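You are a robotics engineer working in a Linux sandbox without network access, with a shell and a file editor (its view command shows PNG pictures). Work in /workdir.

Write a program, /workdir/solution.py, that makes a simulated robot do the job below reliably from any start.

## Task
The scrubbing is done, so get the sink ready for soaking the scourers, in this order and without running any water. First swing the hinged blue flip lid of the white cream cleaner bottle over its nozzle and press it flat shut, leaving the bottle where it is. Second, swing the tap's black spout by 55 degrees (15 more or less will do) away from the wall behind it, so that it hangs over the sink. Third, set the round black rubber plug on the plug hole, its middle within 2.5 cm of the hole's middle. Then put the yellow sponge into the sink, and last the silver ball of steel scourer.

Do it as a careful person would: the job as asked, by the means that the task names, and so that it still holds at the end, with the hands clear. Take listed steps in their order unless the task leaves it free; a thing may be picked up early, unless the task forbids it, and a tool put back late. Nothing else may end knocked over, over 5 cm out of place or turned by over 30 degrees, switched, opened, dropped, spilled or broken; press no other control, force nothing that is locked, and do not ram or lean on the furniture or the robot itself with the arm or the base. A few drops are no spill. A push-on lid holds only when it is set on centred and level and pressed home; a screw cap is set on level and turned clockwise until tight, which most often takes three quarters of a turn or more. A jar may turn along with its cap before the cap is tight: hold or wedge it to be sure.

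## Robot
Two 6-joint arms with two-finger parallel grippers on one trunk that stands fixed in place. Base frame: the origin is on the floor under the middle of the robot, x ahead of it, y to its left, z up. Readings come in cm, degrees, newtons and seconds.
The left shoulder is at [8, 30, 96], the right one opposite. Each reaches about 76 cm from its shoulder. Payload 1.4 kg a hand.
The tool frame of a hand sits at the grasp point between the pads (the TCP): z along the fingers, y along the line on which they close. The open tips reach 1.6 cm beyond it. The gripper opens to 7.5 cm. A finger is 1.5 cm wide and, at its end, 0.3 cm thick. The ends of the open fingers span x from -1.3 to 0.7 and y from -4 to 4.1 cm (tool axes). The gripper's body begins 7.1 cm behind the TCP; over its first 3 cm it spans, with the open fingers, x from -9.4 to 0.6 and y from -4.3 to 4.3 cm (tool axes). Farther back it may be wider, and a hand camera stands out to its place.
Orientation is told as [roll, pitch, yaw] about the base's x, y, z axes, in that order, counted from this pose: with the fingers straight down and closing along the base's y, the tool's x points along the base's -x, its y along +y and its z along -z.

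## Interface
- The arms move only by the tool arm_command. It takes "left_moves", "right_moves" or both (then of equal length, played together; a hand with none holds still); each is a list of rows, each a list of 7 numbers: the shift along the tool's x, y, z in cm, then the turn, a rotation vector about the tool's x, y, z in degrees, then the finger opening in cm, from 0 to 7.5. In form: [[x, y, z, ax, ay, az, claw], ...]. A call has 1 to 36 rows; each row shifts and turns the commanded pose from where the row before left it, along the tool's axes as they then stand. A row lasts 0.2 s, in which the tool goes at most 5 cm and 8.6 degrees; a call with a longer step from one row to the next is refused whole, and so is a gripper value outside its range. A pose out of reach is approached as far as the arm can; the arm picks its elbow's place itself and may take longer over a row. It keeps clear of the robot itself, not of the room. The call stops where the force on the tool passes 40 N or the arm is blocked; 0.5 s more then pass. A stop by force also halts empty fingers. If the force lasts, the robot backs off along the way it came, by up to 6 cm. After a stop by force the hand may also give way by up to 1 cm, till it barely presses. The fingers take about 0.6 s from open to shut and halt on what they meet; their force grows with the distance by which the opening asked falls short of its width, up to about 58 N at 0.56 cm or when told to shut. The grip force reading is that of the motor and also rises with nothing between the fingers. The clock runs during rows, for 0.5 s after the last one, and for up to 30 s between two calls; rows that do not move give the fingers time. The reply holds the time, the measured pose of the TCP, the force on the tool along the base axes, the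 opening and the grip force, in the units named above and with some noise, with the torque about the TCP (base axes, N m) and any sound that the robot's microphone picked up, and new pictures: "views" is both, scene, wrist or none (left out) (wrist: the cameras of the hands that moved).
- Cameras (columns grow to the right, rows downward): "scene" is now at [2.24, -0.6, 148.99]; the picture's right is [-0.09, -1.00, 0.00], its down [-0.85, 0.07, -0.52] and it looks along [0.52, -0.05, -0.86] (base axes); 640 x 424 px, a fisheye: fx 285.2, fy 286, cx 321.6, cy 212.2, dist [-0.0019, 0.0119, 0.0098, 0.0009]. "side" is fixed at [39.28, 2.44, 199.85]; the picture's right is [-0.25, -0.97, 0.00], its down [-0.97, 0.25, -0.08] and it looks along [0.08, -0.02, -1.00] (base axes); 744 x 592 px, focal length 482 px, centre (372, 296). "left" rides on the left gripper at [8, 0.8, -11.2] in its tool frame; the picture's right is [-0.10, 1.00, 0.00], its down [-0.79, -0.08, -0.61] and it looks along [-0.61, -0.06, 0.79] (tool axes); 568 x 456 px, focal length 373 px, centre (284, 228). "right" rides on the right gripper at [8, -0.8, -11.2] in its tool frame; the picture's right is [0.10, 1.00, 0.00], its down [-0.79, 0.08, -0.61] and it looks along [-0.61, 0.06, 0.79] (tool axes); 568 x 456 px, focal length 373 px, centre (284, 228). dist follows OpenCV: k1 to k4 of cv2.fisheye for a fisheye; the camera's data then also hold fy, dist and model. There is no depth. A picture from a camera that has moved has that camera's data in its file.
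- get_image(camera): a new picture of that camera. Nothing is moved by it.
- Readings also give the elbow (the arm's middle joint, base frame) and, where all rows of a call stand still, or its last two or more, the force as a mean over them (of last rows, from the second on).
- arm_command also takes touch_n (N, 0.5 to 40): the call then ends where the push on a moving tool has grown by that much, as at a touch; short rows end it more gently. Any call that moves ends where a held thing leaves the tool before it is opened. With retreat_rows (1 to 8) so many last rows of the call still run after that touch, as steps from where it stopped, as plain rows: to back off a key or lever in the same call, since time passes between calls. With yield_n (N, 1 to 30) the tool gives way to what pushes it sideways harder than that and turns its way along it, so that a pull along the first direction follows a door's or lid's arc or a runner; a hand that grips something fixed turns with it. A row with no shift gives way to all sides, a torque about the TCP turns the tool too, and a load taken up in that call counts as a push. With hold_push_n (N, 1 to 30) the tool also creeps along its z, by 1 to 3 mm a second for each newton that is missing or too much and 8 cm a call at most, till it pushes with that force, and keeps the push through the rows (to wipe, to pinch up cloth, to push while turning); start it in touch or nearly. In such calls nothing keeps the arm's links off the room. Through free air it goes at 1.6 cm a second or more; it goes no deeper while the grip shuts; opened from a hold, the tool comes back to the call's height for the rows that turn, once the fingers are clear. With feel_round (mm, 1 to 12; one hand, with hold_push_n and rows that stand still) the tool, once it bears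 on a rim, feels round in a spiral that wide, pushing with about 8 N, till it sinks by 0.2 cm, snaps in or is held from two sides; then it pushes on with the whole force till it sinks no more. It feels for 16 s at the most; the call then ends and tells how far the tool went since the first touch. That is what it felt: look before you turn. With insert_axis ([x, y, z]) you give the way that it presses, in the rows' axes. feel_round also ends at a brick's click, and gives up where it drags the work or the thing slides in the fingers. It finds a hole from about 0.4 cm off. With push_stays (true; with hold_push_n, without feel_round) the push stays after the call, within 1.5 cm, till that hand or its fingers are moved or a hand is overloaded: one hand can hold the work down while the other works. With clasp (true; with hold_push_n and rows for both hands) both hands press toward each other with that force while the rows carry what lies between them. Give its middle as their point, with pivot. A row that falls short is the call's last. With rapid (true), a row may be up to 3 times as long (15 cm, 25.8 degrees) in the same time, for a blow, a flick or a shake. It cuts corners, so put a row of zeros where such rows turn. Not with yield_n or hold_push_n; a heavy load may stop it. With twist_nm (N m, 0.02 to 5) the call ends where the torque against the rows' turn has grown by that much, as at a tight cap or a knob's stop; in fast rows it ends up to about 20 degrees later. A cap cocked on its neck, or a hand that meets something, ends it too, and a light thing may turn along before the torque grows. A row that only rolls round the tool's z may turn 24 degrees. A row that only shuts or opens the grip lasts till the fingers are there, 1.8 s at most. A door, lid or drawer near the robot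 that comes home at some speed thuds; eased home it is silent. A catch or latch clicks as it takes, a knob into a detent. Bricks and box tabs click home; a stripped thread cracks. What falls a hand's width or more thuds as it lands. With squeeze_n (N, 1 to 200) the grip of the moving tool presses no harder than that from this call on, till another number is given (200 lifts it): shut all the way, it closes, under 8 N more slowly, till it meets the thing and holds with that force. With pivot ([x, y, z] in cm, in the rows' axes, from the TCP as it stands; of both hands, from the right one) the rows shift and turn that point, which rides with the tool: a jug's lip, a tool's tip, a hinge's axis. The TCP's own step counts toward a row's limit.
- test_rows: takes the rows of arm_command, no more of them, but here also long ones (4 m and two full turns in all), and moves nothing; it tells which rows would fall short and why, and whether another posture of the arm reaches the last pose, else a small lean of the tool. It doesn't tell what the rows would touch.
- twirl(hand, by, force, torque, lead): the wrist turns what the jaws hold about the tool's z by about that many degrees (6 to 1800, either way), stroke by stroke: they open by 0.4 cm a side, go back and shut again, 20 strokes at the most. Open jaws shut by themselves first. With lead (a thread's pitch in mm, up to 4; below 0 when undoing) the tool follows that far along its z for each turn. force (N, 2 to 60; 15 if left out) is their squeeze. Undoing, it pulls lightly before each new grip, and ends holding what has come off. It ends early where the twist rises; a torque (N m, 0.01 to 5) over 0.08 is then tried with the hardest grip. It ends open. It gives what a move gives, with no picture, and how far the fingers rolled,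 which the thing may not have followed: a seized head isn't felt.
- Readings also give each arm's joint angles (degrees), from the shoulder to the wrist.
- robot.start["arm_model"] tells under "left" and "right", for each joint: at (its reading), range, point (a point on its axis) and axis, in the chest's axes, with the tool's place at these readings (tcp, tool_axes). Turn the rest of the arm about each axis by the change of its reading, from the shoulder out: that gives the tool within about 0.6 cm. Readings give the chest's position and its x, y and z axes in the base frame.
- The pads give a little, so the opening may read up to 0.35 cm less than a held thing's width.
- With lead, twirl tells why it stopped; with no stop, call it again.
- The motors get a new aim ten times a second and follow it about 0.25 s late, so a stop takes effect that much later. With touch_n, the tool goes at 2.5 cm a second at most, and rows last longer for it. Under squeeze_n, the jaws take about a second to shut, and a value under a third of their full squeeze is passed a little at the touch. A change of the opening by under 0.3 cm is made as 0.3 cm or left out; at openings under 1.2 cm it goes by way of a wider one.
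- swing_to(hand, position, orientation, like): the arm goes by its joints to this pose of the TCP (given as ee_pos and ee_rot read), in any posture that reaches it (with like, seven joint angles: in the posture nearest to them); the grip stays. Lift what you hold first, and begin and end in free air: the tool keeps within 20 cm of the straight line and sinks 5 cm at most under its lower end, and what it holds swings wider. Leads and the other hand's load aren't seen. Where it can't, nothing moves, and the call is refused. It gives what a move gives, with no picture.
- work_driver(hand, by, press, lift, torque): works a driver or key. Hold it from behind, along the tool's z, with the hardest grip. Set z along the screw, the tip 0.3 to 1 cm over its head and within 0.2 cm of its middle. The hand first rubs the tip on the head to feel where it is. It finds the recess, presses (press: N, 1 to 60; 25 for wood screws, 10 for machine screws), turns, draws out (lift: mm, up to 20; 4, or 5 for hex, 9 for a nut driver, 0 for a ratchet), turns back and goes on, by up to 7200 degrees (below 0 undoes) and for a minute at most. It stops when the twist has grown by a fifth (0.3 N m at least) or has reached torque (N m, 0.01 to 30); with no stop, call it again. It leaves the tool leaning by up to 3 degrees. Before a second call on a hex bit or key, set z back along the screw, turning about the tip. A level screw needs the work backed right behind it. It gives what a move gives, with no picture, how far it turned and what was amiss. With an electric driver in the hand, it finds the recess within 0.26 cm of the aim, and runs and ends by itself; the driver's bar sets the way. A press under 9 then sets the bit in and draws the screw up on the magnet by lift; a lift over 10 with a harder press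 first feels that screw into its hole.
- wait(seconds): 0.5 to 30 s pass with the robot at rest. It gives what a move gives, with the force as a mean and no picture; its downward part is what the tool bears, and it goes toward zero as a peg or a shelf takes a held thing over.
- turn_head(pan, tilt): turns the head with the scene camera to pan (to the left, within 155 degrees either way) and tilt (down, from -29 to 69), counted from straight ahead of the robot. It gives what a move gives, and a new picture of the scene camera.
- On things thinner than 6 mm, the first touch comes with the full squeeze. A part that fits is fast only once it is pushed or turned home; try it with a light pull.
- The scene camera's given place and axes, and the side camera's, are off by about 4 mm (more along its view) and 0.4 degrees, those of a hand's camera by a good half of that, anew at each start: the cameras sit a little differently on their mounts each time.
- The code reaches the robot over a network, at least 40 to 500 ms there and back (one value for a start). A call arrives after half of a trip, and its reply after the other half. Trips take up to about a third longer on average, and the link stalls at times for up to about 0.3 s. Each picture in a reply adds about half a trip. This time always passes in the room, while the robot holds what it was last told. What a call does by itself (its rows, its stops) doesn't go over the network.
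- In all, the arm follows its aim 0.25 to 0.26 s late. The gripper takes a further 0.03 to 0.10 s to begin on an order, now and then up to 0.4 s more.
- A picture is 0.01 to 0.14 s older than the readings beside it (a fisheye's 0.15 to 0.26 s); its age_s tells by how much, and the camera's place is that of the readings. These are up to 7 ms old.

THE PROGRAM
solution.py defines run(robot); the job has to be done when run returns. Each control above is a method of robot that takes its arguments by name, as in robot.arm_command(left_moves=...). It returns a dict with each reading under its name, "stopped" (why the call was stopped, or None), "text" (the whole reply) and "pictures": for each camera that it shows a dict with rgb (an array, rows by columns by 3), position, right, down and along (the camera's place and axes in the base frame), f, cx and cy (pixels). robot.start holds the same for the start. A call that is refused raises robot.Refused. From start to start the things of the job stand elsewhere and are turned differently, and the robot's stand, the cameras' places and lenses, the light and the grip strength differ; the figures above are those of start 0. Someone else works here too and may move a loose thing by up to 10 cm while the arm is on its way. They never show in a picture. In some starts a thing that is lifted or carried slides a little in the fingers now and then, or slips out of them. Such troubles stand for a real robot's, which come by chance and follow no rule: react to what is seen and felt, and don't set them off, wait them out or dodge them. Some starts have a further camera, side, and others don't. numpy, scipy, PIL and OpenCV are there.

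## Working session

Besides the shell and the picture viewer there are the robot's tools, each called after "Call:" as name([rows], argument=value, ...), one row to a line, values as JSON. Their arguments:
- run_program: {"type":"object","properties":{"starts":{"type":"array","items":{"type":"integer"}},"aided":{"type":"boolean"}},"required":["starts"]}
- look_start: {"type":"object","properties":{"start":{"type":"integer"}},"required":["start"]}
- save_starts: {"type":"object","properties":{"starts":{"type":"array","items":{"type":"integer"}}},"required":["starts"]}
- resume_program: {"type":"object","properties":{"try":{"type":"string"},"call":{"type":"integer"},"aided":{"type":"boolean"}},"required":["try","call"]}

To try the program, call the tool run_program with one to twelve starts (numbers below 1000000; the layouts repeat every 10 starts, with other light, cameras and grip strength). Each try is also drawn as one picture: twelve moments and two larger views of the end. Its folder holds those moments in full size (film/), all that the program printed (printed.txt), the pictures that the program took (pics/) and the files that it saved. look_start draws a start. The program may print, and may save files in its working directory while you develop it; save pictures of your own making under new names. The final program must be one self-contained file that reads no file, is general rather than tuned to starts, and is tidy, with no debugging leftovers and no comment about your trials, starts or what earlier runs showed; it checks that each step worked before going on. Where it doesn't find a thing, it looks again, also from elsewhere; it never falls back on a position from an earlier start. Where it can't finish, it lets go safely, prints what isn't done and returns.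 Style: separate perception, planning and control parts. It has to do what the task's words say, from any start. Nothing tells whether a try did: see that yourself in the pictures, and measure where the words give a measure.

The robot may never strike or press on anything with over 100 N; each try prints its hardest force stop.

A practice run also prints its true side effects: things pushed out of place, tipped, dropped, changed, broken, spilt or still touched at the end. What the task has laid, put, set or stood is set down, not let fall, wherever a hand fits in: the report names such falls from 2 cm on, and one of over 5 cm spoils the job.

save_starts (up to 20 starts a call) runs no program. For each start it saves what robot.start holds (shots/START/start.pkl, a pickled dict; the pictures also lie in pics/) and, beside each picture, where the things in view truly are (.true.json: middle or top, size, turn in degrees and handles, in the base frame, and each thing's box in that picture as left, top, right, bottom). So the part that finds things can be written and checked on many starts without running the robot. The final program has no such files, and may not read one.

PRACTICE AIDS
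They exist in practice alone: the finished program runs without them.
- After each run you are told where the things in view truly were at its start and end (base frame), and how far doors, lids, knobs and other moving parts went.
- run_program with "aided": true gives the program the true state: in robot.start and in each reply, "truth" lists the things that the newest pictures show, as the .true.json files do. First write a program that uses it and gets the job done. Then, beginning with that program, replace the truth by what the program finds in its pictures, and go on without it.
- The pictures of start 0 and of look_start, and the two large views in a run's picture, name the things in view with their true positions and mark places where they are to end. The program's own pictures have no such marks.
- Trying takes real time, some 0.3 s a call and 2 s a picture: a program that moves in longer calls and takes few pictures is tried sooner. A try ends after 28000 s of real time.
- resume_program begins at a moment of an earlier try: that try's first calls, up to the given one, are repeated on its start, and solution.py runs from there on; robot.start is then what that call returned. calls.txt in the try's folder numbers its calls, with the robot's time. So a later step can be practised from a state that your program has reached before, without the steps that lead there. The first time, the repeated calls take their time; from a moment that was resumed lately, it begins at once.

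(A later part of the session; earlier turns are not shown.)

```bash
cd /workdir && cat src/30_perception.py
```

```text
# ======================================================================================
# Perception: each finder lays a model over a picture and looks for the place where it fits best
# ======================================================================================

def search(score, guess, spans, steps, rounds=7, cloud=160):
    """The best parameters near a guess, and their score: first a grid, then a shrinking cloud."""
    ticks = [g + np.arange(-(span // step), span // step + 1) * step for g, span, step in zip(guess, spans, steps)]
    tried = np.stack(np.meshgrid(*ticks), axis=-1).reshape(-1, len(guess))
    scores = np.concatenate([score(part) for part in np.array_split(tried, 1 + len(tried) // 4000)])
    middle, spread = tried[np.argmax(scores)], np.diag(np.square(steps, dtype=float))
    random = np.random.default_rng(0)
    for _ in range(rounds):
        tried = np.vstack([middle, random.multivariate_normal(middle, spread, cloud)])
        elite = tried[np.argsort(score(tried))[-cloud // 7:]]
        spread = (elite - middle).T @ (elite - middle) / len(elite) + 0.1 * spread
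        middle = elite.mean(axis=0)
    return middle, float(score(middle[None])[0])


def leaning(offsets, leans):
    """Offsets, tipped by small angles about x and y: the hand is never quite as level as it reads."""
    turns = np.radians(np.pad(leans, ((0, 0), (0, 1))))
    return offsets + np.cross(turns[:, None], offsets)


def lean_cost(leans):
    return np.sum((leans / 40.0) ** 2, axis=-1)


def brightness(camera, blur=0.8):
    return np.log(cv2.GaussianBlur(camera.rgb.mean(axis=2), (0, 0), blur) + 12.0)


def blueness(camera):
    """From -1 to 1: how much each pixel looks like the cap's blue plastic."""
    red, _, blue = np.moveaxis(cv2.GaussianBlur(camera.rgb, (0, 0), 0.6), -1, 0)
    return np.clip(((blue - red) / (blue + red + 25.0) - 0.19) / 0.06, -1.0, 1.0)


def sponginess(camera):
    """From -1 to 1: how much each pixel looks like the yellow sponge, and not the green cloth."""
    rgb = cv2.GaussianBlur(camera.rgb, (0, 0), 0.8) + 4.0
    red, yellow = np.log(rgb[..., 0] / rgb[..., 1]), np.log(rgb[..., 1] / rgb[..., 2])
    grey = (rgb.min(axis=2) > 40) & (rgb.max(axis=2) < 245) & (np.abs(yellow) < 0.35)
    if grey.any():
        red, yellow = red - np.median(red[grey]), yellow - np.median(yellow[grey])
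    vivid = (yellow > 0.5) & (rgb[..., 1] > 40)
    greenest = np.percentile(red[vivid], 15) if vivid.any() else 0.0
    limit = greenest + 0.08 if greenest < -0.1 else -0.15
    return np.clip(np.minimum.reduce([(red - limit) / 0.03, (0.2 - red) / 0.03, (yellow - 0.38) / 0.1]), -1, 1)


def coolness(camera):
    """Higher where the colour is bluer; the steel of the sink is a warm grey."""
    rgb = cv2.GaussianBlur(camera.rgb, (0, 0), 1.2) + 10.0
    return np.log(rgb[..., 2] / rgb[..., 0]) / 0.08


def roughness(camera, grain):
    """How much the picture varies in all directions at once, at about this many pixels."""
    image = brightness(camera, grain / 2)
    dx, dy = (cv2.Sobel(image, cv2.CV_32F, *order) * grain / 8 for order in ((1, 0), (0, 1)))
    xx, xy, yy = (cv2.GaussianBlur(v, (0, 0), 1.5 * grain) for v in (dx * dx, dx * dy, dy * dy))
    return 0.5 * np.log(np.maximum((xx + yy) / 2 - np.hypot((xx - yy) / 2, xy), 0.0) + 1e-5)


def seen_mean(camera, pixels, values):
    """The mean over the last axis of those values whose pixels are in sight."""
    seen = camera.sees(pixels)
    return np.sum(values * seen, axis=-1) / np.maximum(seen.sum(axis=-1), 0.6 * seen.shape[-1])


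def mean_at(camera, image, points):
    pixels = camera.project(points)
    return np.sum(sample(image, pixels), axis=-1) / pixels.shape[-2]


def across_rim(camera, image, rims, width):
    """The pixels of closed rims, and how much the image rises outward across them."""
    pixels = camera.project(rims)
    along = np.roll(pixels, -1, axis=-2) - np.roll(pixels, 1, axis=-2)
    out = along[..., ::-1] * [1, -1] / (np.linalg.norm(along, axis=-1, keepdims=True) + 1e-9)
    out *= width * np.sign(np.sum(out * (pixels - pixels.mean(axis=-2, keepdims=True)), (-2, -1), keepdims=True))
    return pixels, sample(image, pixels + out) - sample(image, pixels - out)


def ball_rims(camera, middles, scale=1.0, count=40):
    """The outline of the scourer, a flattened ball, as the camera sees it at each place."""
    radii = scale * np.array([SCOURER_RADIUS, SCOURER_RADIUS, SCOURER_SEEN_HEIGHT / 2])
    eye = (camera.position - middles) / radii
    far = np.linalg.norm(eye, axis=-1, keepdims=True)
    side = np.cross(eye, UP + [1e-3, 0, 0])
    side /= np.linalg.norm(side, axis=-1, keepdims=True)
    ring = circle(1.0, 0.0, count)[:, :2] @ np.stack([side, np.cross(eye / far, side)], axis=-2)
    size = np.sqrt(np.maximum(1 - 1 / far ** 2, 0.0))
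    return middles[:, None] + radii * ((eye / far ** 2)[:, None] + size[:, None] * ring)


class Silhouette:
    """Scores filled outlines by the evidence that they cover."""

    def __init__(self, camera, evidence, middle, radius):
        self.camera = camera
        pixel, reach = camera.project(middle), radius * camera.pixels_per_cm(middle)
        self.corner = np.clip(pixel - reach, 0, np.array(camera.shape[::-1]) - 2).astype(int)
        end = np.maximum(pixel + reach, self.corner + 2).astype(int)
        window = np.s_[self.corner[1]:end[1], self.corner[0]:end[0]]
        self.zoom = max(1, round(12 / camera.pixels_per_cm(middle)))
        self.evidence = cv2.resize(np.float32(evidence * ~camera.hidden)[window], None, fx=self.zoom, fy=self.zoom)

    def _mask(self, patches):
        mask = np.zeros(self.evidence.shape, np.uint8)
        for patch in patches:
            pixels = np.clip((self.camera.project(patch) - self.corner + 0.5) * self.zoom - 0.5, -2000, 2000)
            for polygon in np.round(pixels * 16).astype(np.int32).reshape(-1, *pixels.shape[-2:]):
                cv2.fillPoly(mask, [polygon], 1, shift=4)
        return mask

    def score(self, patches):
        """The share of the evidence that is covered, less what is covered and speaks against it."""
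        mask = self._mask(patches)
        return cv2.mean(self.evidence, mask)[0] * cv2.countNonZero(mask) / (self.total + 1.0)

    @cached_property
    def total(self):
        return float(np.maximum(self.evidence, 0).sum())

    def agreement(self, patches):
        """From -1 to 1: the mean evidence under the outline."""
        return cv2.mean(self.evidence, self._mask(patches))[0]


def walls(camera, bottom, top):
    """The side faces, between two rings of points, that are turned toward the camera."""
    faces = np.stack([bottom, top, np.roll(top, -1, axis=0), np.roll(bottom, -1, axis=0)], axis=1)
    outward = np.cross(faces[:, 3] - faces[:, 0], faces[:, 1] - faces[:, 0])
    return faces[np.sum(outward * (camera.position - faces[:, 0]), axis=-1) > 0]


def fit_fingers(camera, pose, gap):
    """How far a hand's camera sits from where it is told to be, in the tool frame, or None."""
    axes, image = tool_axes(pose), brightness(camera)
    share = np.linspace(0.0, len(FINGER_OUTLINE) - 1.0, 30)
    outline = np.stack([np.interp(share, np.arange(len(FINGER_OUTLINE)), v) for v in FINGER_OUTLINE.T], axis=-1)
    fingers = (outline + [0, gap / 2, 0]) * np.array([[[1, -1, 1]], [[1, 1, 1]]])

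    def score(shifts, width):
        pixels, rise = across_rim(camera, image, pose[:3] + (fingers - shifts[:, None, None]) @ axes.T, width)
        return np.tanh(rise[..., 1:-1]).mean(axis=(1, 2))

    shift, _ = search(partial(score, width=4.0), np.zeros(3), [0.9] * 3, [0.15] * 3, rounds=2)
    shift, quality = search(partial(score, width=1.2), shift, [0] * 3, [0.08] * 3)
    return shift if quality > 0.3 else None


def finger_mask(camera, pose, gap):
    """The pixels that a hand's own fingers and body cover."""
    outline = np.vstack([FINGER_OUTLINE, [(1.0, 3.0, -5.5), (1.0, 3.0, -7.0), (-4.5, 0.0, -6.0)]]) + [0, gap / 2, 0]
    body = np.array([(1.2, -9, -5.4), (1.2, 9, -5.4), (1.2, 9, -10.5), (1.2, -9, -10.5)])
    mask = np.zeros(camera.shape, np.uint8)
    for points in (outline, outline * [1, -1, 1], body):
        cv2.fillPoly(mask, [np.int32(camera.project(pose[:3] + points @ tool_axes(pose).T))], 1)
    return cv2.dilate(mask, np.ones((9, 9), np.uint8)) > 0


def sphere_mask(camera, centres, radii):
    mask = np.zeros(camera.shape, np.uint8)
    for centre, radius in zip(centres, radii):
        cv2.circle(mask, np.int32(camera.project(centre)), int(radius * camera.pixels_per_cm(centre)), 1, -1)
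    return mask > 0


def find_unit(camera):
    """The sink unit, by the dark inside of its bowl's rim and by its spout; or None."""
    image = brightness(camera, 1.2)
    grid = np.stack(np.meshgrid(np.arange(-25, 25, 0.1), np.arange(-25, 25, 0.1), [COUNTER_Z - 0.4]), axis=-1)
    rim = grid[np.abs(Kitchen(np.zeros(3), 0.0).past_rim(grid)) < 0.05]
    rim = rim[np.argsort(bearing(rim))][::len(rim) // 44]

    def score(tried, width):
        rims = rim @ turn_z(tried[:, 2]).transpose(0, 2, 1) + tried[:, None] * [1, 1, 0]
        pixels, rise = across_rim(camera, image, rims, width)
        return seen_mean(camera, pixels, np.tanh(rise / 0.3))

    best, _ = search(partial(score, width=5.0), [58.0, -12.0, 0.0], [24, 42, 30], [1.5, 1.5, 6], rounds=2)
    best, quality = search(partial(score, width=2.5), best, [0, 0, 0], [0.6, 0.6, 2])
    kitchen = Kitchen(np.array([*best[:2], DRAIN_Z]), best[2])
    kitchen.spout = find_spout(camera, kitchen)
    report("unit", quality)
    return kitchen if quality > 0.4 and kitchen.spout else None


def find_spout(camera, kitchen):
    """The spout, by its dark arch in front of the tiles; or None."""
    image = brightness(camera)
    line = Spout(np.zeros(3), 0.0).line(19)
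    line = np.vstack([np.linspace(line[0], line[1], 6)[1:-1], line[1:-1], line[-1:] + UP])

    def score(tried):
        pixels = camera.project(line @ turn_z(tried[:, 2]).transpose(0, 2, 1) + tried[:, None] * [1, 1, 0])
        along = np.gradient(pixels, axis=1)
        side = along[..., ::-1] * [1, -1] / (np.linalg.norm(along, axis=-1, keepdims=True) + 1e-9)
        flanks = [sample(image, pixels + s * side) for s in (-6.0, -2.5, 2.5, 6.0)]
        ridge = np.minimum(flanks[0], flanks[3]) - (flanks[1] + flanks[2] + sample(image, pixels)) / 3
        return seen_mean(camera, pixels, np.tanh(ridge / 1.2))

    tap = kitchen.from_unit(TAP_AT)
    best, quality = search(score, [*tap[:2], kitchen.yaw - 150.0], [4, 4, 70], [1.0, 0.8, 3.5])
    report("spout", quality)
    return Spout(np.array([*best[:2], 0.0]), best[2]) if quality > 0.35 else None


def fit_nozzle(camera, spout):
    """The middle of the nozzle as a hand's camera has it, or None."""
    image, middle = brightness(camera), spout.nozzle(np.mean(NOZZLE_Z))
    side = heading(bearing(middle - camera.position) + 90.0)
    half = (NOZZLE_Z[1] - NOZZLE_Z[0]) / 2

    def band(radius, low, high):
        edge = np.linspace(low, high, 10)[:, None] * UP
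        return np.vstack([edge + radius * side, edge[::-1] - radius * side])

    def score(tried, width):
        def rise(offsets):
            pixels, values = across_rim(camera, image, tried[:, None, :3] + leaning(offsets, tried[:, 3:]), width)
            return pixels, np.tanh(values / 0.5)

        mouth, tube = rise(circle(NOZZLE_RADIUS - 0.1, -half, 20)), rise(band(SPOUT_RADIUS, half + 0.5, half + 3.5))
        pixels, sleeve = rise(band(NOZZLE_RADIUS, 0.5 - half, half - 1.0))
        collar = [mean_at(camera, image, tried[:, None, :3] + leaning(circle(0.3, z, 4), tried[:, 3:]))
                  for z in (half - 0.2, half + 1.8)]
        return (seen_mean(camera, *mouth) + seen_mean(camera, *tube) + seen_mean(camera, pixels, np.abs(sleeve))
                + 0.3 * np.tanh(collar[0] - collar[1])) / 3.3 - lean_cost(tried[:, 3:])

    best, _ = search(partial(score, width=7.0), [*middle, 0, 0], [3.5, 3.5, 2.5, 0, 0], [0.5, 0.35, 0.5, 2, 2], 4)
    best, quality = search(partial(score, width=2.0), best, [0] * 5, [0.3, 0.15, 0.2, 1.5, 1.5])
    report("nozzle", quality)
    return best[:3] if quality > 0.35 else None


def cap_patches(camera, bottle, lean=(0.0, 0.0)):
    """The blue faces of the cap and its lid."""
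    ring = circle(CAP_RADIUS, 0.0, 20)
    level = ring @ turn_z(bottle.yaw).T
    across = ring[:, 1:2] * heading(bottle.yaw + 90.0)
    lid = [bottle.on_lid(HINGE_OUT - ring[:, :1], out, bottle.angle) + across - bottle.top
           for out in (0.0, LID_THICKNESS)]
    low, high, inner, outer = bottle.top + leaning(
        np.vstack([level - CAP_HEIGHT * UP, level, *lid]), np.array([lean])).reshape(4, -1, 3)
    return [walls(camera, low, high), walls(camera, inner, outer), inner, outer,
            *([high] if camera.position[2] > bottle.top[2] else [])]


def find_bottle(camera, kitchen):
    """The cleaner, by its blue cap over a white shoulder and a blue label; or None."""
    blue, image = blueness(camera), brightness(camera)
    white = np.clip((image - np.median(image[image > 3.0])) / 0.2, -1, 1) - np.maximum(blue, 0)

    def score(tried):
        tops = np.pad(tried, ((0, 0), (0, 1)), constant_values=CAP_Z)[:, None]
        near = heading(bearing(camera.position - tops))
        return (mean_at(camera, blue, tops + circle(1.6, 0.0, 8)) + mean_at(camera, blue, tops + 2 * near - UP) / 2
                + mean_at(camera, white, tops + 2.3 * near + circle(1.0, -4.0, 6))
                + mean_at(camera, blue, tops + 2.3 * near + circle(1.2, -10.5, 6)) / 2) / 3

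    place, quality = search(score, kitchen.from_unit([-2.0, 22.0, 0.0])[:2], [26, 46], [0.6, 0.6], rounds=2)
    report("bottle", quality)
    if quality < 0.5:
        return None
    top = np.array([*place, CAP_Z])
    silhouette = Silhouette(camera, blue, top + UP, 6.0)

    def bottle(v):
        return Bottle(np.array([*v[:2], CAP_Z]), wrap(v[2]), OPEN_LID)

    return bottle(search(lambda tried: np.array([silhouette.score(cap_patches(camera, bottle(v))) for v in tried]),
                         [*place, 0], [0, 0, 180], [0.3, 0.3, 10], rounds=5, cloud=50)[0])


def fit_bottle(camera, bottle):
    """The cap and the lid's angle as a hand's camera has them, or None."""
    blue = blueness(camera)
    silhouette = Silhouette(camera, blue, bottle.top, 8.0)

    def patches(v):
        return cap_patches(camera, Bottle(v[:3], v[3], max(v[4], 0.0)), v[5:])

    def score(tried):
        return (np.array([silhouette.score(patches(v)) for v in tried])
                - lean_cost(tried[:, 5:]) - ((tried[:, 3] - bottle.yaw) / 100) ** 2)

    ring = circle(CAP_RADIUS - 0.5, -CAP_HEIGHT / 2, 12)
    ring = ring[ring @ (camera.position - bottle.top) > 0]
    lid = bottle.on_lid(np.array([[1.2], [2.2], [3.2]]), LID_THICKNESS / 2, bottle.angle) - bottle.top
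    neck = np.array([(0, 0, -CAP_HEIGHT - 1.5)]) + 1.8 * heading(bearing(camera.position - bottle.top))
    top, _ = search(lambda tried: mean_at(camera, blue, tried[:, None] + np.vstack([ring, lid]))
                    - mean_at(camera, blue, tried[:, None] + neck) - np.sum((tried - bottle.top) ** 2, axis=1) / 200,
                    bottle.top, [3] * 3, [0.3] * 3, rounds=2)
    best, _ = search(score, [*top, bottle.yaw, 75, 0, 0], [0, 0, 0, 0, 75, 0, 0],
                     [0.4, 0.4, 0.3, 6, 7.5, 2, 2], rounds=12, cloud=100)
    report("cap", silhouette.agreement(patches(best)))
    return Bottle(best[:3], best[3], max(best[4], 0.0)) if silhouette.agreement(patches(best)) > 0.6 else None


def resting_places(camera, kitchen):
    """The points of the unit's top and of the bowl's floor that this camera has in plain sight."""
    grid = np.stack(np.meshgrid(*(np.arange(low + 2, high - 3, 0.6) for low, high in (UNIT_X, UNIT_Y)), [0.0]), axis=-1)
    places = kitchen.from_unit(grid.reshape(-1, 3))
    top, floor = (places[kitchen.past_rim(places) > 0] + COUNTER_Z * UP,
                  places[kitchen.past_rim(places) < -3] + FLOOR_Z * UP)
    past_near_rim = kitchen.past_rim(camera.on_level(camera.project(floor), COUNTER_Z)) < 0
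    places = np.vstack([top, floor[past_near_rim]])
    bodies = [(np.linspace(a, b, 6), np.full(6, radius)) for a, b, radius in kitchen.capsules(tuple(SIZES))]
    behind = sphere_mask(camera, *map(np.concatenate, zip(*bodies)))
    pixels = camera.project(places + 1.5 * UP)
    return places[camera.sees(pixels) & (sample(behind.astype(np.float32), pixels) < 0.5)]


def plug_score(camera, image, tried, width):
    """A dark disc with a sharp rim, and a bright knob over its middle."""
    def at(offsets):
        return tried[:, None, :3] + leaning(offsets, tried[:, 3:])

    pixels, rise = across_rim(camera, image, at(circle(PLUG_RADIUS, 0.3, 36)), width)
    inner = np.median(sample(image, camera.project(at(circle(PLUG_RADIUS - 0.7, 0.4, 12)))), axis=-1)
    knob = mean_at(camera, image, at(circle(KNOB_RADIUS / 2, PLUG_HEIGHT - 0.3, 6)))
    return (0.75 * seen_mean(camera, pixels, np.tanh(rise / 0.5)) + 0.25 * np.tanh(knob - inner)
            - lean_cost(tried[:, 3:]))


def scourer_score(camera, cues, tried):
    """A patch that is rougher and of a cooler grey than its surroundings."""
    middles = tried + SCOURER_HEIGHT / 2 * UP
    inner = camera.project(np.concatenate([ball_rims(camera, middles, s, 12) for s in (0.35, 0.6, 0.85)], axis=1))
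    outer = camera.project(ball_rims(camera, middles, 1.25, 20))
    return sum(np.tanh(np.percentile(sample(cue, inner), 30, axis=-1) - np.median(sample(cue, outer), axis=-1))
               for cue in cues) / len(cues)


def find_plug(camera, kitchen):
    places = resting_places(camera, kitchen)
    tried = np.pad(places, ((0, 0), (0, 2)))
    scores = plug_score(camera, brightness(camera), tried, 2.0)
    report("plug", scores, tried)
    return Thing("plug", places[np.argmax(scores)]) if scores.max() > 0.55 else None


def find_scourer(camera, kitchen):
    places = resting_places(camera, kitchen)
    places = places[np.linalg.norm(places - kitchen.drain, axis=1) > DRAIN_RADIUS + 1]
    rgb, image = cv2.GaussianBlur(camera.rgb, (0, 0), 1.0) + 10, brightness(camera, 1.0)
    vivid = np.clip(np.log(rgb.max(axis=2) / rgb.min(axis=2)) - 0.3, 0.0, 0.5)
    dark = np.clip(np.median(image[image > 3.0]) - image - 0.5, 0.0, 0.5)
    scores = scourer_score(camera, (roughness(camera, 1.2) / 1.5, coolness(camera)), places)
    scores -= 3 * mean_at(camera, vivid + dark, places[:, None] + circle(2.0, 2.0, 12))
    report("scourer", scores, places)
    return Thing("scourer", places[np.argmax(scores)]) if scores.max() > 0.35 else None


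def sponge_patches(camera, sponge, lean=(0.0, 0.0)):
    outline = np.pad(SPONGE_OUTLINE, ((0, 0), (0, 1)))
    outline = (outline[::-1] * [1, -1, 1] if sponge.flipped else outline) @ turn_z(sponge.yaw).T
    bottom, top = sponge.base + leaning(
        np.vstack([outline, outline + SPONGE_HEIGHT * UP]), np.array([lean])).reshape(2, -1, 3)
    return [walls(camera, bottom, top), top]


def find_sponge(camera, kitchen):
    yellow, places = sponginess(camera), resting_places(camera, kitchen)
    base = places[np.argmax(mean_at(camera, yellow, places[:, None] + np.vstack(
        [circle(radius, SPONGE_HEIGHT, 10) for radius in (1.5, 3.5, 4.5)])))]
    silhouette = Silhouette(camera, yellow, base, 11.0)
    fits = []
    for flipped in (False, True):
        def sponge(v):
            return Thing("sponge", np.array([*v[:2], base[2] + 0.4]), wrap(v[2]), flipped)

        best, score = search(lambda tried: np.array([silhouette.score(sponge_patches(camera, sponge(v))) for v in tried]),
                             [*base[:2], 0], [0.8, 0.8, 180], [0.8, 0.8, 12], rounds=5, cloud=50)
        fits.append((score, sponge(best)))
    score, found = max(fits, key=lambda fit: fit[0])
    report("sponge", np.array([f[0] for f in fits]))
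    return found if score > 0.4 and silhouette.agreement(sponge_patches(camera, found)) > 0.4 else None


def fit_plug(camera, plug, span):
    """First by its darkness; then by the rubber's own shade, which tells it from its shadow."""
    image, cool = brightness(camera, 1.0), coolness(camera)
    best, _ = search(partial(plug_score, camera, image, width=7.0), [*plug.base, 0, 0],
                     [span, span, min(span, 1.8), 0, 0], [0.3, 0.3, 0.45, 2, 2], rounds=3)
    rubber = camera.project(best[:3] + circle(PLUG_RADIUS - 1.1, DISC_HEIGHT, 24))
    unlike = np.tanh(np.hypot((image - np.median(sample(image, rubber))) / 0.45,
                              (cool - np.median(sample(cool, rubber))) / 2.5))
    disc, knob = circle(PLUG_RADIUS, 0.0, 48), circle(KNOB_RADIUS, PLUG_HEIGHT - KNOB_HEIGHT, 16)
    away = heading(bearing(best[:3] - camera.position))
    for ring, height in ((disc, DISC_HEIGHT), (knob, KNOB_HEIGHT)):
        ring[ring @ away > 0, 2] += height

    def score(tried, width):
        rims = [tried[:, None, :3] + leaning(ring, tried[:, 3:]) for ring in (disc, knob)]
        pixels, rise = across_rim(camera, image, rims[1], width)
        return (seen_mean(camera, *across_rim(camera, unlike, rims[0], width))
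                - 0.25 * seen_mean(camera, pixels, np.tanh(rise / 0.5)) - lean_cost(tried[:, 3:]))

    best, _ = search(partial(score, width=3.0), [*best[:3], 0, 0], [1.6, 1.6, 1.6, 0, 0], [0.16, 0.16, 0.2, 2, 2], 4)
    best, quality = search(partial(score, width=2.0), best, [0] * 5, [0.1, 0.1, 0.1, 1.5, 1.5])
    report("fit plug", quality, best[3:])
    stem = np.array([(PLUG_HEIGHT - KNOB_HEIGHT) * UP])
    return Thing("plug", best[:3] + (leaning(stem, best[None, 3:]) - stem)[0, 0]) if quality > 0.35 else None


def fit_scourer(camera, scourer, span):
    image, cool = brightness(camera, 1.0), coolness(camera)
    patch = partial(scourer_score, camera, (roughness(camera, 2.5) / 1.5, cool))

    def score(tried):
        rims = ball_rims(camera, tried + SCOURER_HEIGHT / 2 * UP, count=64)
        pixels, rise = across_rim(camera, image, rims, 2.0)
        edge = np.tanh(np.abs(rise) / 0.3) - np.tanh(2 * across_rim(camera, cool, rims, 3.0)[1])
        return seen_mean(camera, pixels, edge) + 0.5 * patch(tried)

    best, _ = search(patch, scourer.base, [span, span, min(span, 1.5)], [0.5, 0.5, 0.5], rounds=3)
    best, quality = search(score, best, [0.8, 0.8, 1.0], [0.16, 0.16, 0.25])
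    report("fit scourer", quality, patch(best[None]))
    return Thing("scourer", best) if quality > 0.7 else None


def fit_sponge(camera, sponge, span):
    yellow = sponginess(camera)
    silhouette = Silhouette(camera, yellow, sponge.base, 10.0 + span)

    def score(tried):
        return np.array([silhouette.score(sponge_patches(camera, replace(sponge, base=v[:3], yaw=v[3]), v[4:]))
                         for v in tried]) - lean_cost(tried[:, 4:]) / 4

    best, quality = search(score, [*sponge.base, sponge.yaw, 0, 0], [span, span, 0, 0, 0, 0],
                           [0.7, 0.7, 0.6, 4, 2, 2], rounds=14, cloud=100)
    report("fit sponge", quality, best[3:])
    return replace(sponge, base=best[:3], yaw=best[3], lean=best[4:]) if quality > 0.6 else None


def fit_drain(camera, drain):
    """The middle of the plug hole's chrome ring as a hand's camera has it, or None."""
    rough, image = roughness(camera, 2.0), brightness(camera)

    def strainer(tried):
        return (mean_at(camera, rough, tried[:, None, :3] + np.vstack([circle(r, -0.3, 10) for r in (0.8, 1.8)]))
                - mean_at(camera, rough, tried[:, None, :3] + circle(DRAIN_RADIUS + 1.0, 0.0, 16)))

    def score(tried):
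        rims = tried[:, None, :3] + leaning(circle(DRAIN_RADIUS, 0.0, 48), tried[:, 3:])
        pixels, rise = across_rim(camera, image, rims, 1.5)
        return seen_mean(camera, pixels, np.tanh(np.abs(rise) / 0.15)) + 0.2 * strainer(tried) - lean_cost(tried[:, 3:])

    best, quality = search(strainer, drain, [5, 5, 0], [0.4, 0.4, 0.01], rounds=2)
    best, q2 = search(score, [*best, 0, 0], [1.5, 1.0, 1.6, 0, 0], [0.12, 0.12, 0.2, 2, 2])
    report("fit drain", quality, q2, best[3:])
    return best[:3] if quality > 0.7 else None
```

```bash
cd /workdir && cat src/40_planning.py src/45_plans.py src/50_control.py
```

```text
# ======================================================================================
# Planning
# ======================================================================================

WANTED_GAP = 3.5                        # room between the arm and anything else, where it can be had
LEAST_SLACK = 0.9                       # reach that is kept in hand for corrections
FULL_OPENING = 7.5


class ArmModel:
    """Closed-form kinematics of one arm, and the spheres that cover it."""

    def __init__(self, description, chest, side):
        points = np.array(description["point"]) + chest
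        axes = np.array(description["tool_axes"])
        wrist = points[6] + axes[2] * ((points[5] - points[6]) @ axes[2])
        self.side = side
        self.foot = points[0] * [1, 1, 0]
        self.shoulder = np.array([apart(points[1], points[0]), points[1][2]])
        self.upper = np.linalg.norm(points[3] - points[1])
        self.fore = np.linalg.norm(points[4] - points[3])
        self.link = np.linalg.norm(wrist - points[4])
        self.wrist_in_tool = axes @ (wrist - chest - description["tcp"])
        self.ranges = np.array(description["range"])
        bend = np.arccos((points[3] - points[1]) @ (points[4] - points[3]) / (self.upper * self.fore))
        self.crank = description["at"][3] - np.degrees(bend)

    def facing(self, point):
        return float(bearing(np.asarray(point)[:3] - self.foot))

    def solve(self, poses):
        """The elbow, the forearm's end, and the slack: cm to full stretch or to a joint's end."""
        axes = tool_axes(poses)
        wrist = poses[..., :3] + axes @ self.wrist_in_tool
        swing = bearing(wrist - self.foot)
        out, across = heading(swing), heading(swing + 90.0)
        fingers = axes[..., 2]
        pitch = np.arctan2(np.sum(fingers * out, -1), fingers[..., 2]) % (2 * np.pi)
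        link = np.sin(pitch)[..., None] * out + np.cos(pitch)[..., None] * UP
        end = wrist - self.link * link
        radial = np.sum((end - self.foot) * out, -1) - self.shoulder[0]
        rise = end[..., 2] - self.shoulder[1]
        span = np.hypot(radial, rise)

        def corner(a, b, opposite):
            return np.arccos(np.clip((a ** 2 + b ** 2 - opposite ** 2) / (2 * a * b), -1, 1))

        lean = np.arctan2(radial, rise) - corner(self.upper, span, self.fore)
        bend = np.degrees(np.pi - corner(self.upper, self.fore, span)) + self.crank
        roll = np.degrees(np.arccos(np.clip(np.sum(np.cross(link, across) * axes[..., 0], -1), -1, 1)))
        angles = {1: np.degrees(lean), 3: bend, 4: np.degrees(pitch - lean) - bend,
                  5: 90.0 + np.degrees(np.arcsin(np.clip(np.sum(fingers * across, -1), -1, 1))),
                  6: 180.0 - roll}
        slack = self.upper + self.fore - span
        for joint, angle in angles.items():
            low, high = self.ranges[joint]
            slack = np.minimum(slack, np.minimum(angle - low, high - angle) / 5.0)
        elbow = (self.foot + (self.shoulder[0] + self.upper * np.sin(lean))[..., None] * out
                 + (self.shoulder[1] + self.upper * np.cos(lean))[..., None] * UP)
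        return elbow, end, slack

    def cover(self, poses, opening, load):
        """Spheres over hand, arm and load (x, y, z, radius in the tool frame), and the slack."""
        rows = [(-4.4, 0, -13, 3.5), (-4.4, 0, -17, 3.5), (-8.4, 0, -18, 3.5), (3.0, 0, -13, 1.0),
                (8.6, 0.8 if self.side == "left" else -0.8, -12, 2.0), *load]
        for s in (-1, 1):
            y = s * opening / 2
            rows += [(-0.3, y + 0.2 * s, 0.9, 0.6), (-0.8, y + 0.5 * s, -2, 1.3),
                     (-1.4, y + 1.1 * s, -5, 1.9), (-5.0, y + 1.1 * s, -5.8, 1.9),
                     (-2.0, 2.3 * s, -9, 2.7), (-7.0, 2.3 * s, -9, 2.7)]
        rows = np.array(rows, dtype=float)
        hand = poses[..., None, :3] + np.einsum("...ij,kj->...ki", tool_axes(poses), rows[:, :3])
        elbow, end, slack = self.solve(poses)
        share = np.linspace(0.0, 1.0, 5)[:, None]
        forearm = elbow[..., None, :] * (1 - share) + end[..., None, :] * share
        radii = np.concatenate([rows[:, 3], [5.5, 5.0, 4.5, 4.5, 4.5]])
        return np.concatenate([hand, forearm], axis=-2), radii, slack


def free_space(kitchen, points, ignore=()):
    """The distance from points to the nearest obstacle."""
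    x, y, z = np.moveaxis(kitchen.to_unit(points), -1, 0)
    top = COUNTER_Z + np.clip(y - UNIT_Y[1], 0.0, 2.0)
    q = np.stack([kitchen.past_rim(points) + BOWL_FILLET, FLOOR_Z + BOWL_FILLET - z], axis=-1)
    cavity = BOWL_FILLET - np.linalg.norm(np.maximum(q, 0), axis=-1) - np.minimum(q.max(-1), 0)
    room = np.minimum.reduce([np.maximum.reduce([z - top, UNIT_X[0] - x, cavity]),
                              UNIT_X[1] - x, y - SIDE_WALL_Y])
    for a, b, radius in kitchen.capsules(ignore):
        share = np.clip((points - a) @ (b - a) / ((b - a) @ (b - a)), 0.0, 1.0)
        room = np.minimum(room, np.linalg.norm(points - a - share[..., None] * (b - a), axis=-1) - radius)
    return room


def hazard(arm, kitchen, poses, opening, ignore=(), load=()):
    """A cost for each pose: it grows as room or reach runs out, and is endless where they do."""
    centres, radii, slack = arm.cover(poses, opening, load)
    gaps = free_space(kitchen, centres, ignore) - radii
    cost = np.sum(np.maximum(WANTED_GAP - gaps, 0.0) ** 2, axis=-1) / 4
    cost += 3 * np.maximum(2.2 - slack, 0.0) ** 2
    return np.where((gaps.min(-1) < -0.3) | (slack < LEAST_SLACK), np.inf, cost)


def plan_way(arm, kitchen, start, goal, opening, load=(), ignore=()):
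    """The poses of the cheapest clear way to the goal, or None."""
    nodes = [start, goal]
    for end, (back, up, lean) in product((start, goal), (
            (0, 4, 0), (0, 9, 8), (0, 16, 22), (6, 1, 0), (12, 3, 0), (8, 9, 0), (4, 15, 0))):
        nodes.append(backed_off(end, back, up) + [0, 0, 0, 0, lean])
    for radius, swing, (z, tilt) in product((27, 36, 45), (-8, 8, 24, 40, 56),
                                            ((95, 32), (102, 45), (115, 72))):
        yaw = swing if arm.side == "right" else -swing
        nodes.append(pose_at(arm.foot + radius * heading(yaw) + z * UP, yaw, tilt))
    nodes = np.array(nodes)
    usable = np.isfinite(hazard(arm, kitchen, nodes, opening, ignore, load))
    usable[:2] = True
    nodes = nodes[usable]
    first, second = np.triu_indices(len(nodes), 1)
    length = pose_gap(nodes[first], nodes[second])
    first, second, length = (v[length < 30] for v in (first, second, length))
    share = (np.arange(10)[:, None] + 0.5) / 10
    poses = nodes[first][:, None] * (1 - share) + nodes[second][:, None] * share
    cost = hazard(arm, kitchen, poses, opening, ignore, load)
    leaving = (first == 0)[:, None] & (share.T * length[:, None] < 2.5)
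    cost[leaving] = np.minimum(cost[leaving], 30.0)
    graph = np.zeros((len(nodes), len(nodes)))
    graph[first, second] = np.nan_to_num(2.0 + length * (1.0 + cost.mean(-1)), posinf=0.0)
    total, before = dijkstra(graph, directed=False, indices=0, return_predecessors=True)
    if not np.isfinite(total[1]):
        return None
    way, node = [], 1
    while node != 0:
        way.append(nodes[node])
        node = before[node]
    return way[::-1]


def cheapest(options):
    """The plan of the (cost, plan) pair that costs least, or None if none can be done."""
    cost, plan = min(options, key=lambda option: option[0], default=(np.inf, None))
    return plan if np.isfinite(cost) else None


def rest_pose(arm):
    """Folded back and to the side, out of the head camera's view of the sink."""
    yaw = 25.0 if arm.side == "left" else -8.0
    return pose_at(arm.foot + 29 * heading(yaw) + 108 * UP, yaw, 60.0)


def lid_poses(bottle, yaw, tilt):
    """Shut fingers, lying along the hinge, get behind the lid, carry it over and press on it."""
    def at(along, out, angle):
        return pose_at(bottle.on_lid(along, out, angle) - 0.5 * heading(yaw), yaw, tilt)

    opened = min(bottle.angle, 125.0)
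    behind = at(2.6, 5.4, opened)
    return {"view": backed_off(at(0.5, 1.5, 0.0), 7.5),
            "beside": backed_off(behind, 6.0),
            "behind": behind,
            "sweep": [at(2.5, 3.3, angle) for angle in np.linspace(max(opened - 15, 5), 5, 6)],
            "press": at(2.4, 1.0, 0.0)}


def plan_lid(arms, kitchen):
    """The arm, yaw and tilt with which to shut the lid."""
    options = []
    for arm, side, skew, tilt in product(arms, (-90, 90), range(-40, 41, 10), (75, 82, 89, 96)):
        yaw = wrap(kitchen.bottle.yaw + side + skew)
        poses = np.vstack(list(lid_poses(kitchen.bottle, yaw, tilt).values()))
        cost = hazard(arm, kitchen, poses, 0.0, ("lid",)).max() + (skew / 20) ** 2 + abs(tilt - 82) / 10
        options.append((cost + 5 * (arm.side == "left"), (arm.side, yaw, tilt)))
    return cheapest(options)


def spout_poses(spout, swing, yaw, tilt):
    """The hand holds the nozzle and carries it round, turning half as far as the spout."""
    return [pose_at(replace(spout, yaw=spout.yaw + turn).nozzle(102.0), yaw + turn / 2, tilt)
            for turn in np.linspace(0.0, swing, 8)]


def plan_spout(arms, kitchen, swing):
    """The arm, yaw and tilt with which to swing the spout."""
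    options = []
    for arm, skew, tilt in product(arms, range(-30, 31, 10), (86, 92, 98, 104)):
        yaw = arm.facing(kitchen.spout.nozzle(0.0)) + skew
        poses = spout_poses(kitchen.spout, swing, yaw, tilt)
        poses = np.array([backed_off(poses[0], 7.0), *poses, backed_off(poses[-1], 7.0)])
        cost = hazard(arm, kitchen, poses, 5.0, ("spout",)).max() + (skew / 20) ** 2 + abs(tilt - 90) / 10
        options.append((cost, (arm.side, yaw, tilt)))
    return cheapest(options)


@dataclass
class Grasp:
    """How a thing is taken; `corner` picks one of the sponge's corners."""
    side: str
    yaw: float
    tilt: float
    corner: int = 0


@dataclass
class Grip:
    """The fingers' opening before and on a thing, their squeeze, and the best tilt for it."""
    opening: float
    shut: float
    squeeze: float
    tilt: float


GRIPS = {"plug": Grip(5.0, 0.0, 25, 22), "sponge": Grip(7.0, 1.6, 200, 38),
         "scourer": Grip(FULL_OPENING, 3.4, 200, 22)}


def sponge_corner(sponge, corner):
    """Where a corner of the sponge is, and the heading from it into the sponge."""
    x, y, inward = SPONGE_CORNERS[corner]
    mirror = -1 if sponge.flipped else 1
    return sponge.base + turn_z(sponge.yaw) @ [x, mirror * y, 0.0], wrap(sponge.yaw + mirror * inward)


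def grasp_pose(thing, grasp):
    """The plug is held by its knob, the scourer round its middle, the sponge by a corner."""
    if thing.name == "sponge":
        tip, inward = sponge_corner(thing, grasp.corner)
        point = tip + 2.7 * heading(inward) - 0.5 * heading(grasp.yaw) + 2.0 * UP
    else:
        point = thing.base - 0.3 * heading(grasp.yaw) + (2.85 if thing.name == "plug" else 2.2) * UP
    return pose_at(point, grasp.yaw, grasp.tilt)


def view_pose(pose):
    """From here the hand's camera has a clear sight of what the hand will have at that pose."""
    return backed_off(pose, 4.5, 2.0)


def plan_grasp(arm, kitchen, thing):
    """The best grasp of a thing by this arm, or None."""
    grip, radial = GRIPS[thing.name], arm.facing(thing.base)
    if thing.name == "sponge":
        yaws = [(wrap(sponge_corner(thing, corner)[1] + skew), corner, (skew / 7) ** 2)
                for corner, skew in product(range(len(SPONGE_CORNERS)), (-14, -7, 0, 7, 14))]
    else:
        yaws = [(radial + skew, 0, 0.0) for skew in range(-75, 76, 15)]
    options = []
    for (yaw, corner, cost), tilt in product(yaws, range(6, 58, 4)):
        grasp = Grasp(arm.side, yaw, tilt, corner)
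        pose = grasp_pose(thing, grasp)
        poses = np.array([view_pose(pose), pose, shifted(pose, 4 * UP)])
        if arm.solve(poses)[2].min() >= LEAST_SLACK:
            cost += hazard(arm, kitchen, poses, grip.opening, (thing.name,)).sum()
            options.append((cost + (wrap(yaw - radial) / 35) ** 2 + ((tilt - grip.tilt) / 10) ** 2, grasp))
    return cheapest(options)


# ======================================================================================
# Control
# ======================================================================================

class Mishap(Exception):
    """A step didn't go as planned; the message tells what was seen or felt."""


class Hand:
    """One arm: turns poses into rows, and follows the readings."""

    def __init__(self, robot, side):
        self.robot, self.side = robot, side
        self.arm = ArmModel(robot.start["arm_model"][side], np.array(robot.start["chest position"]), side)
        self._read(robot.start)
        self._aim_at_readings()
        self.opening = min(self.gap, FULL_OPENING)
        self.clicked = False

    def _read(self, reply):
        rotation = Rotation.from_euler("xyz", reply[f"{self.side}_ee_rot"], degrees=True)
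        self.axes = rotation.as_matrix() @ FINGERS_DOWN
        yaw = wrap(bearing(self.axes[:, 1]) - 90.0)
        tilt = np.degrees(np.arctan2(self.axes[:, 2] @ heading(yaw), -self.axes[2, 2]))
        self.pose = pose_at(reply[f"{self.side}_ee_pos"], yaw, tilt)
        self.gap = reply[f"{self.side}_finger_gap"]
        self.grip_force = reply[f"{self.side}_grasp_force"]

    def _aim_at_readings(self):
        self.aim, self.aim_axes = self.pose.copy(), self.axes.copy()

    def _play(self, poses, **options):
        """Sends one row for each pose; gives the reason if the robot stopped early."""
        for first in range(0, len(poses), 36):
            rows, place, axes = [], self.aim, self.aim_axes
            for pose in poses[first:first + 36]:
                turn = Rotation.from_matrix(axes.T @ tool_axes(pose)).as_rotvec(degrees=True)
                rows.append([float(v) for v in (*(axes.T @ (pose - place)[:3]), *turn, self.opening)])
                place, axes = pose, tool_axes(pose)
            reply = self.robot.arm_command(**{f"{self.side}_moves": rows}, **options)
            self.aim, self.aim_axes = place, axes
            self._read(reply)
            self.clicked |= "click" in reply["text"]
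            if reply["stopped"] or "out of reach" in reply["text"]:
                self._aim_at_readings()
            if reply["stopped"]:
                return reply["stopped"]
        return None

    def follow(self, way, step=2.5):
        """Moves through poses, gently at both ends, by at most `step` cm a row."""
        corners = np.array([self.aim, *way])
        done = np.concatenate([[0.0], np.cumsum(pose_gap(corners[:-1], corners[1:]) + 1e-6)])
        count = int(np.ceil(done[-1] / step)) + (2 if done[-1] > step else 0)
        pace = np.minimum(np.minimum(np.arange(1, count + 1), np.arange(count, 0, -1)), 2.5)
        marks = np.cumsum(pace) / pace.sum() * done[-1]
        stopped = self._play(np.stack([np.interp(marks, done, column) for column in corners.T], axis=-1))
        if stopped:
            raise Mishap(stopped)

    def reach(self, pose, tolerance=0.2, step=1.0, tries=5):
        """Moves straight to a pose, and makes up for the joints' lag till the readings are there."""
        for _ in range(tries):
            lag = self.aim[:3] - self.pose[:3]
            self.follow([shifted(pose, lag * min(1.0, 1.8 / max(np.linalg.norm(lag), 1e-6)))], step)
            if np.linalg.norm(pose[:3] - self.pose[:3]) < tolerance:
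                break

    def set_fingers(self, opening, squeeze=200):
        """Opens or shuts the fingers where the hand stands."""
        self.opening = float(opening)
        for _ in range(3):
            aim = self.aim.copy()
            if not self._play([aim, aim], squeeze_n=squeeze):
                break

    def picture(self):
        return self.robot.get_image(camera=self.side)["pictures"][self.side]
```

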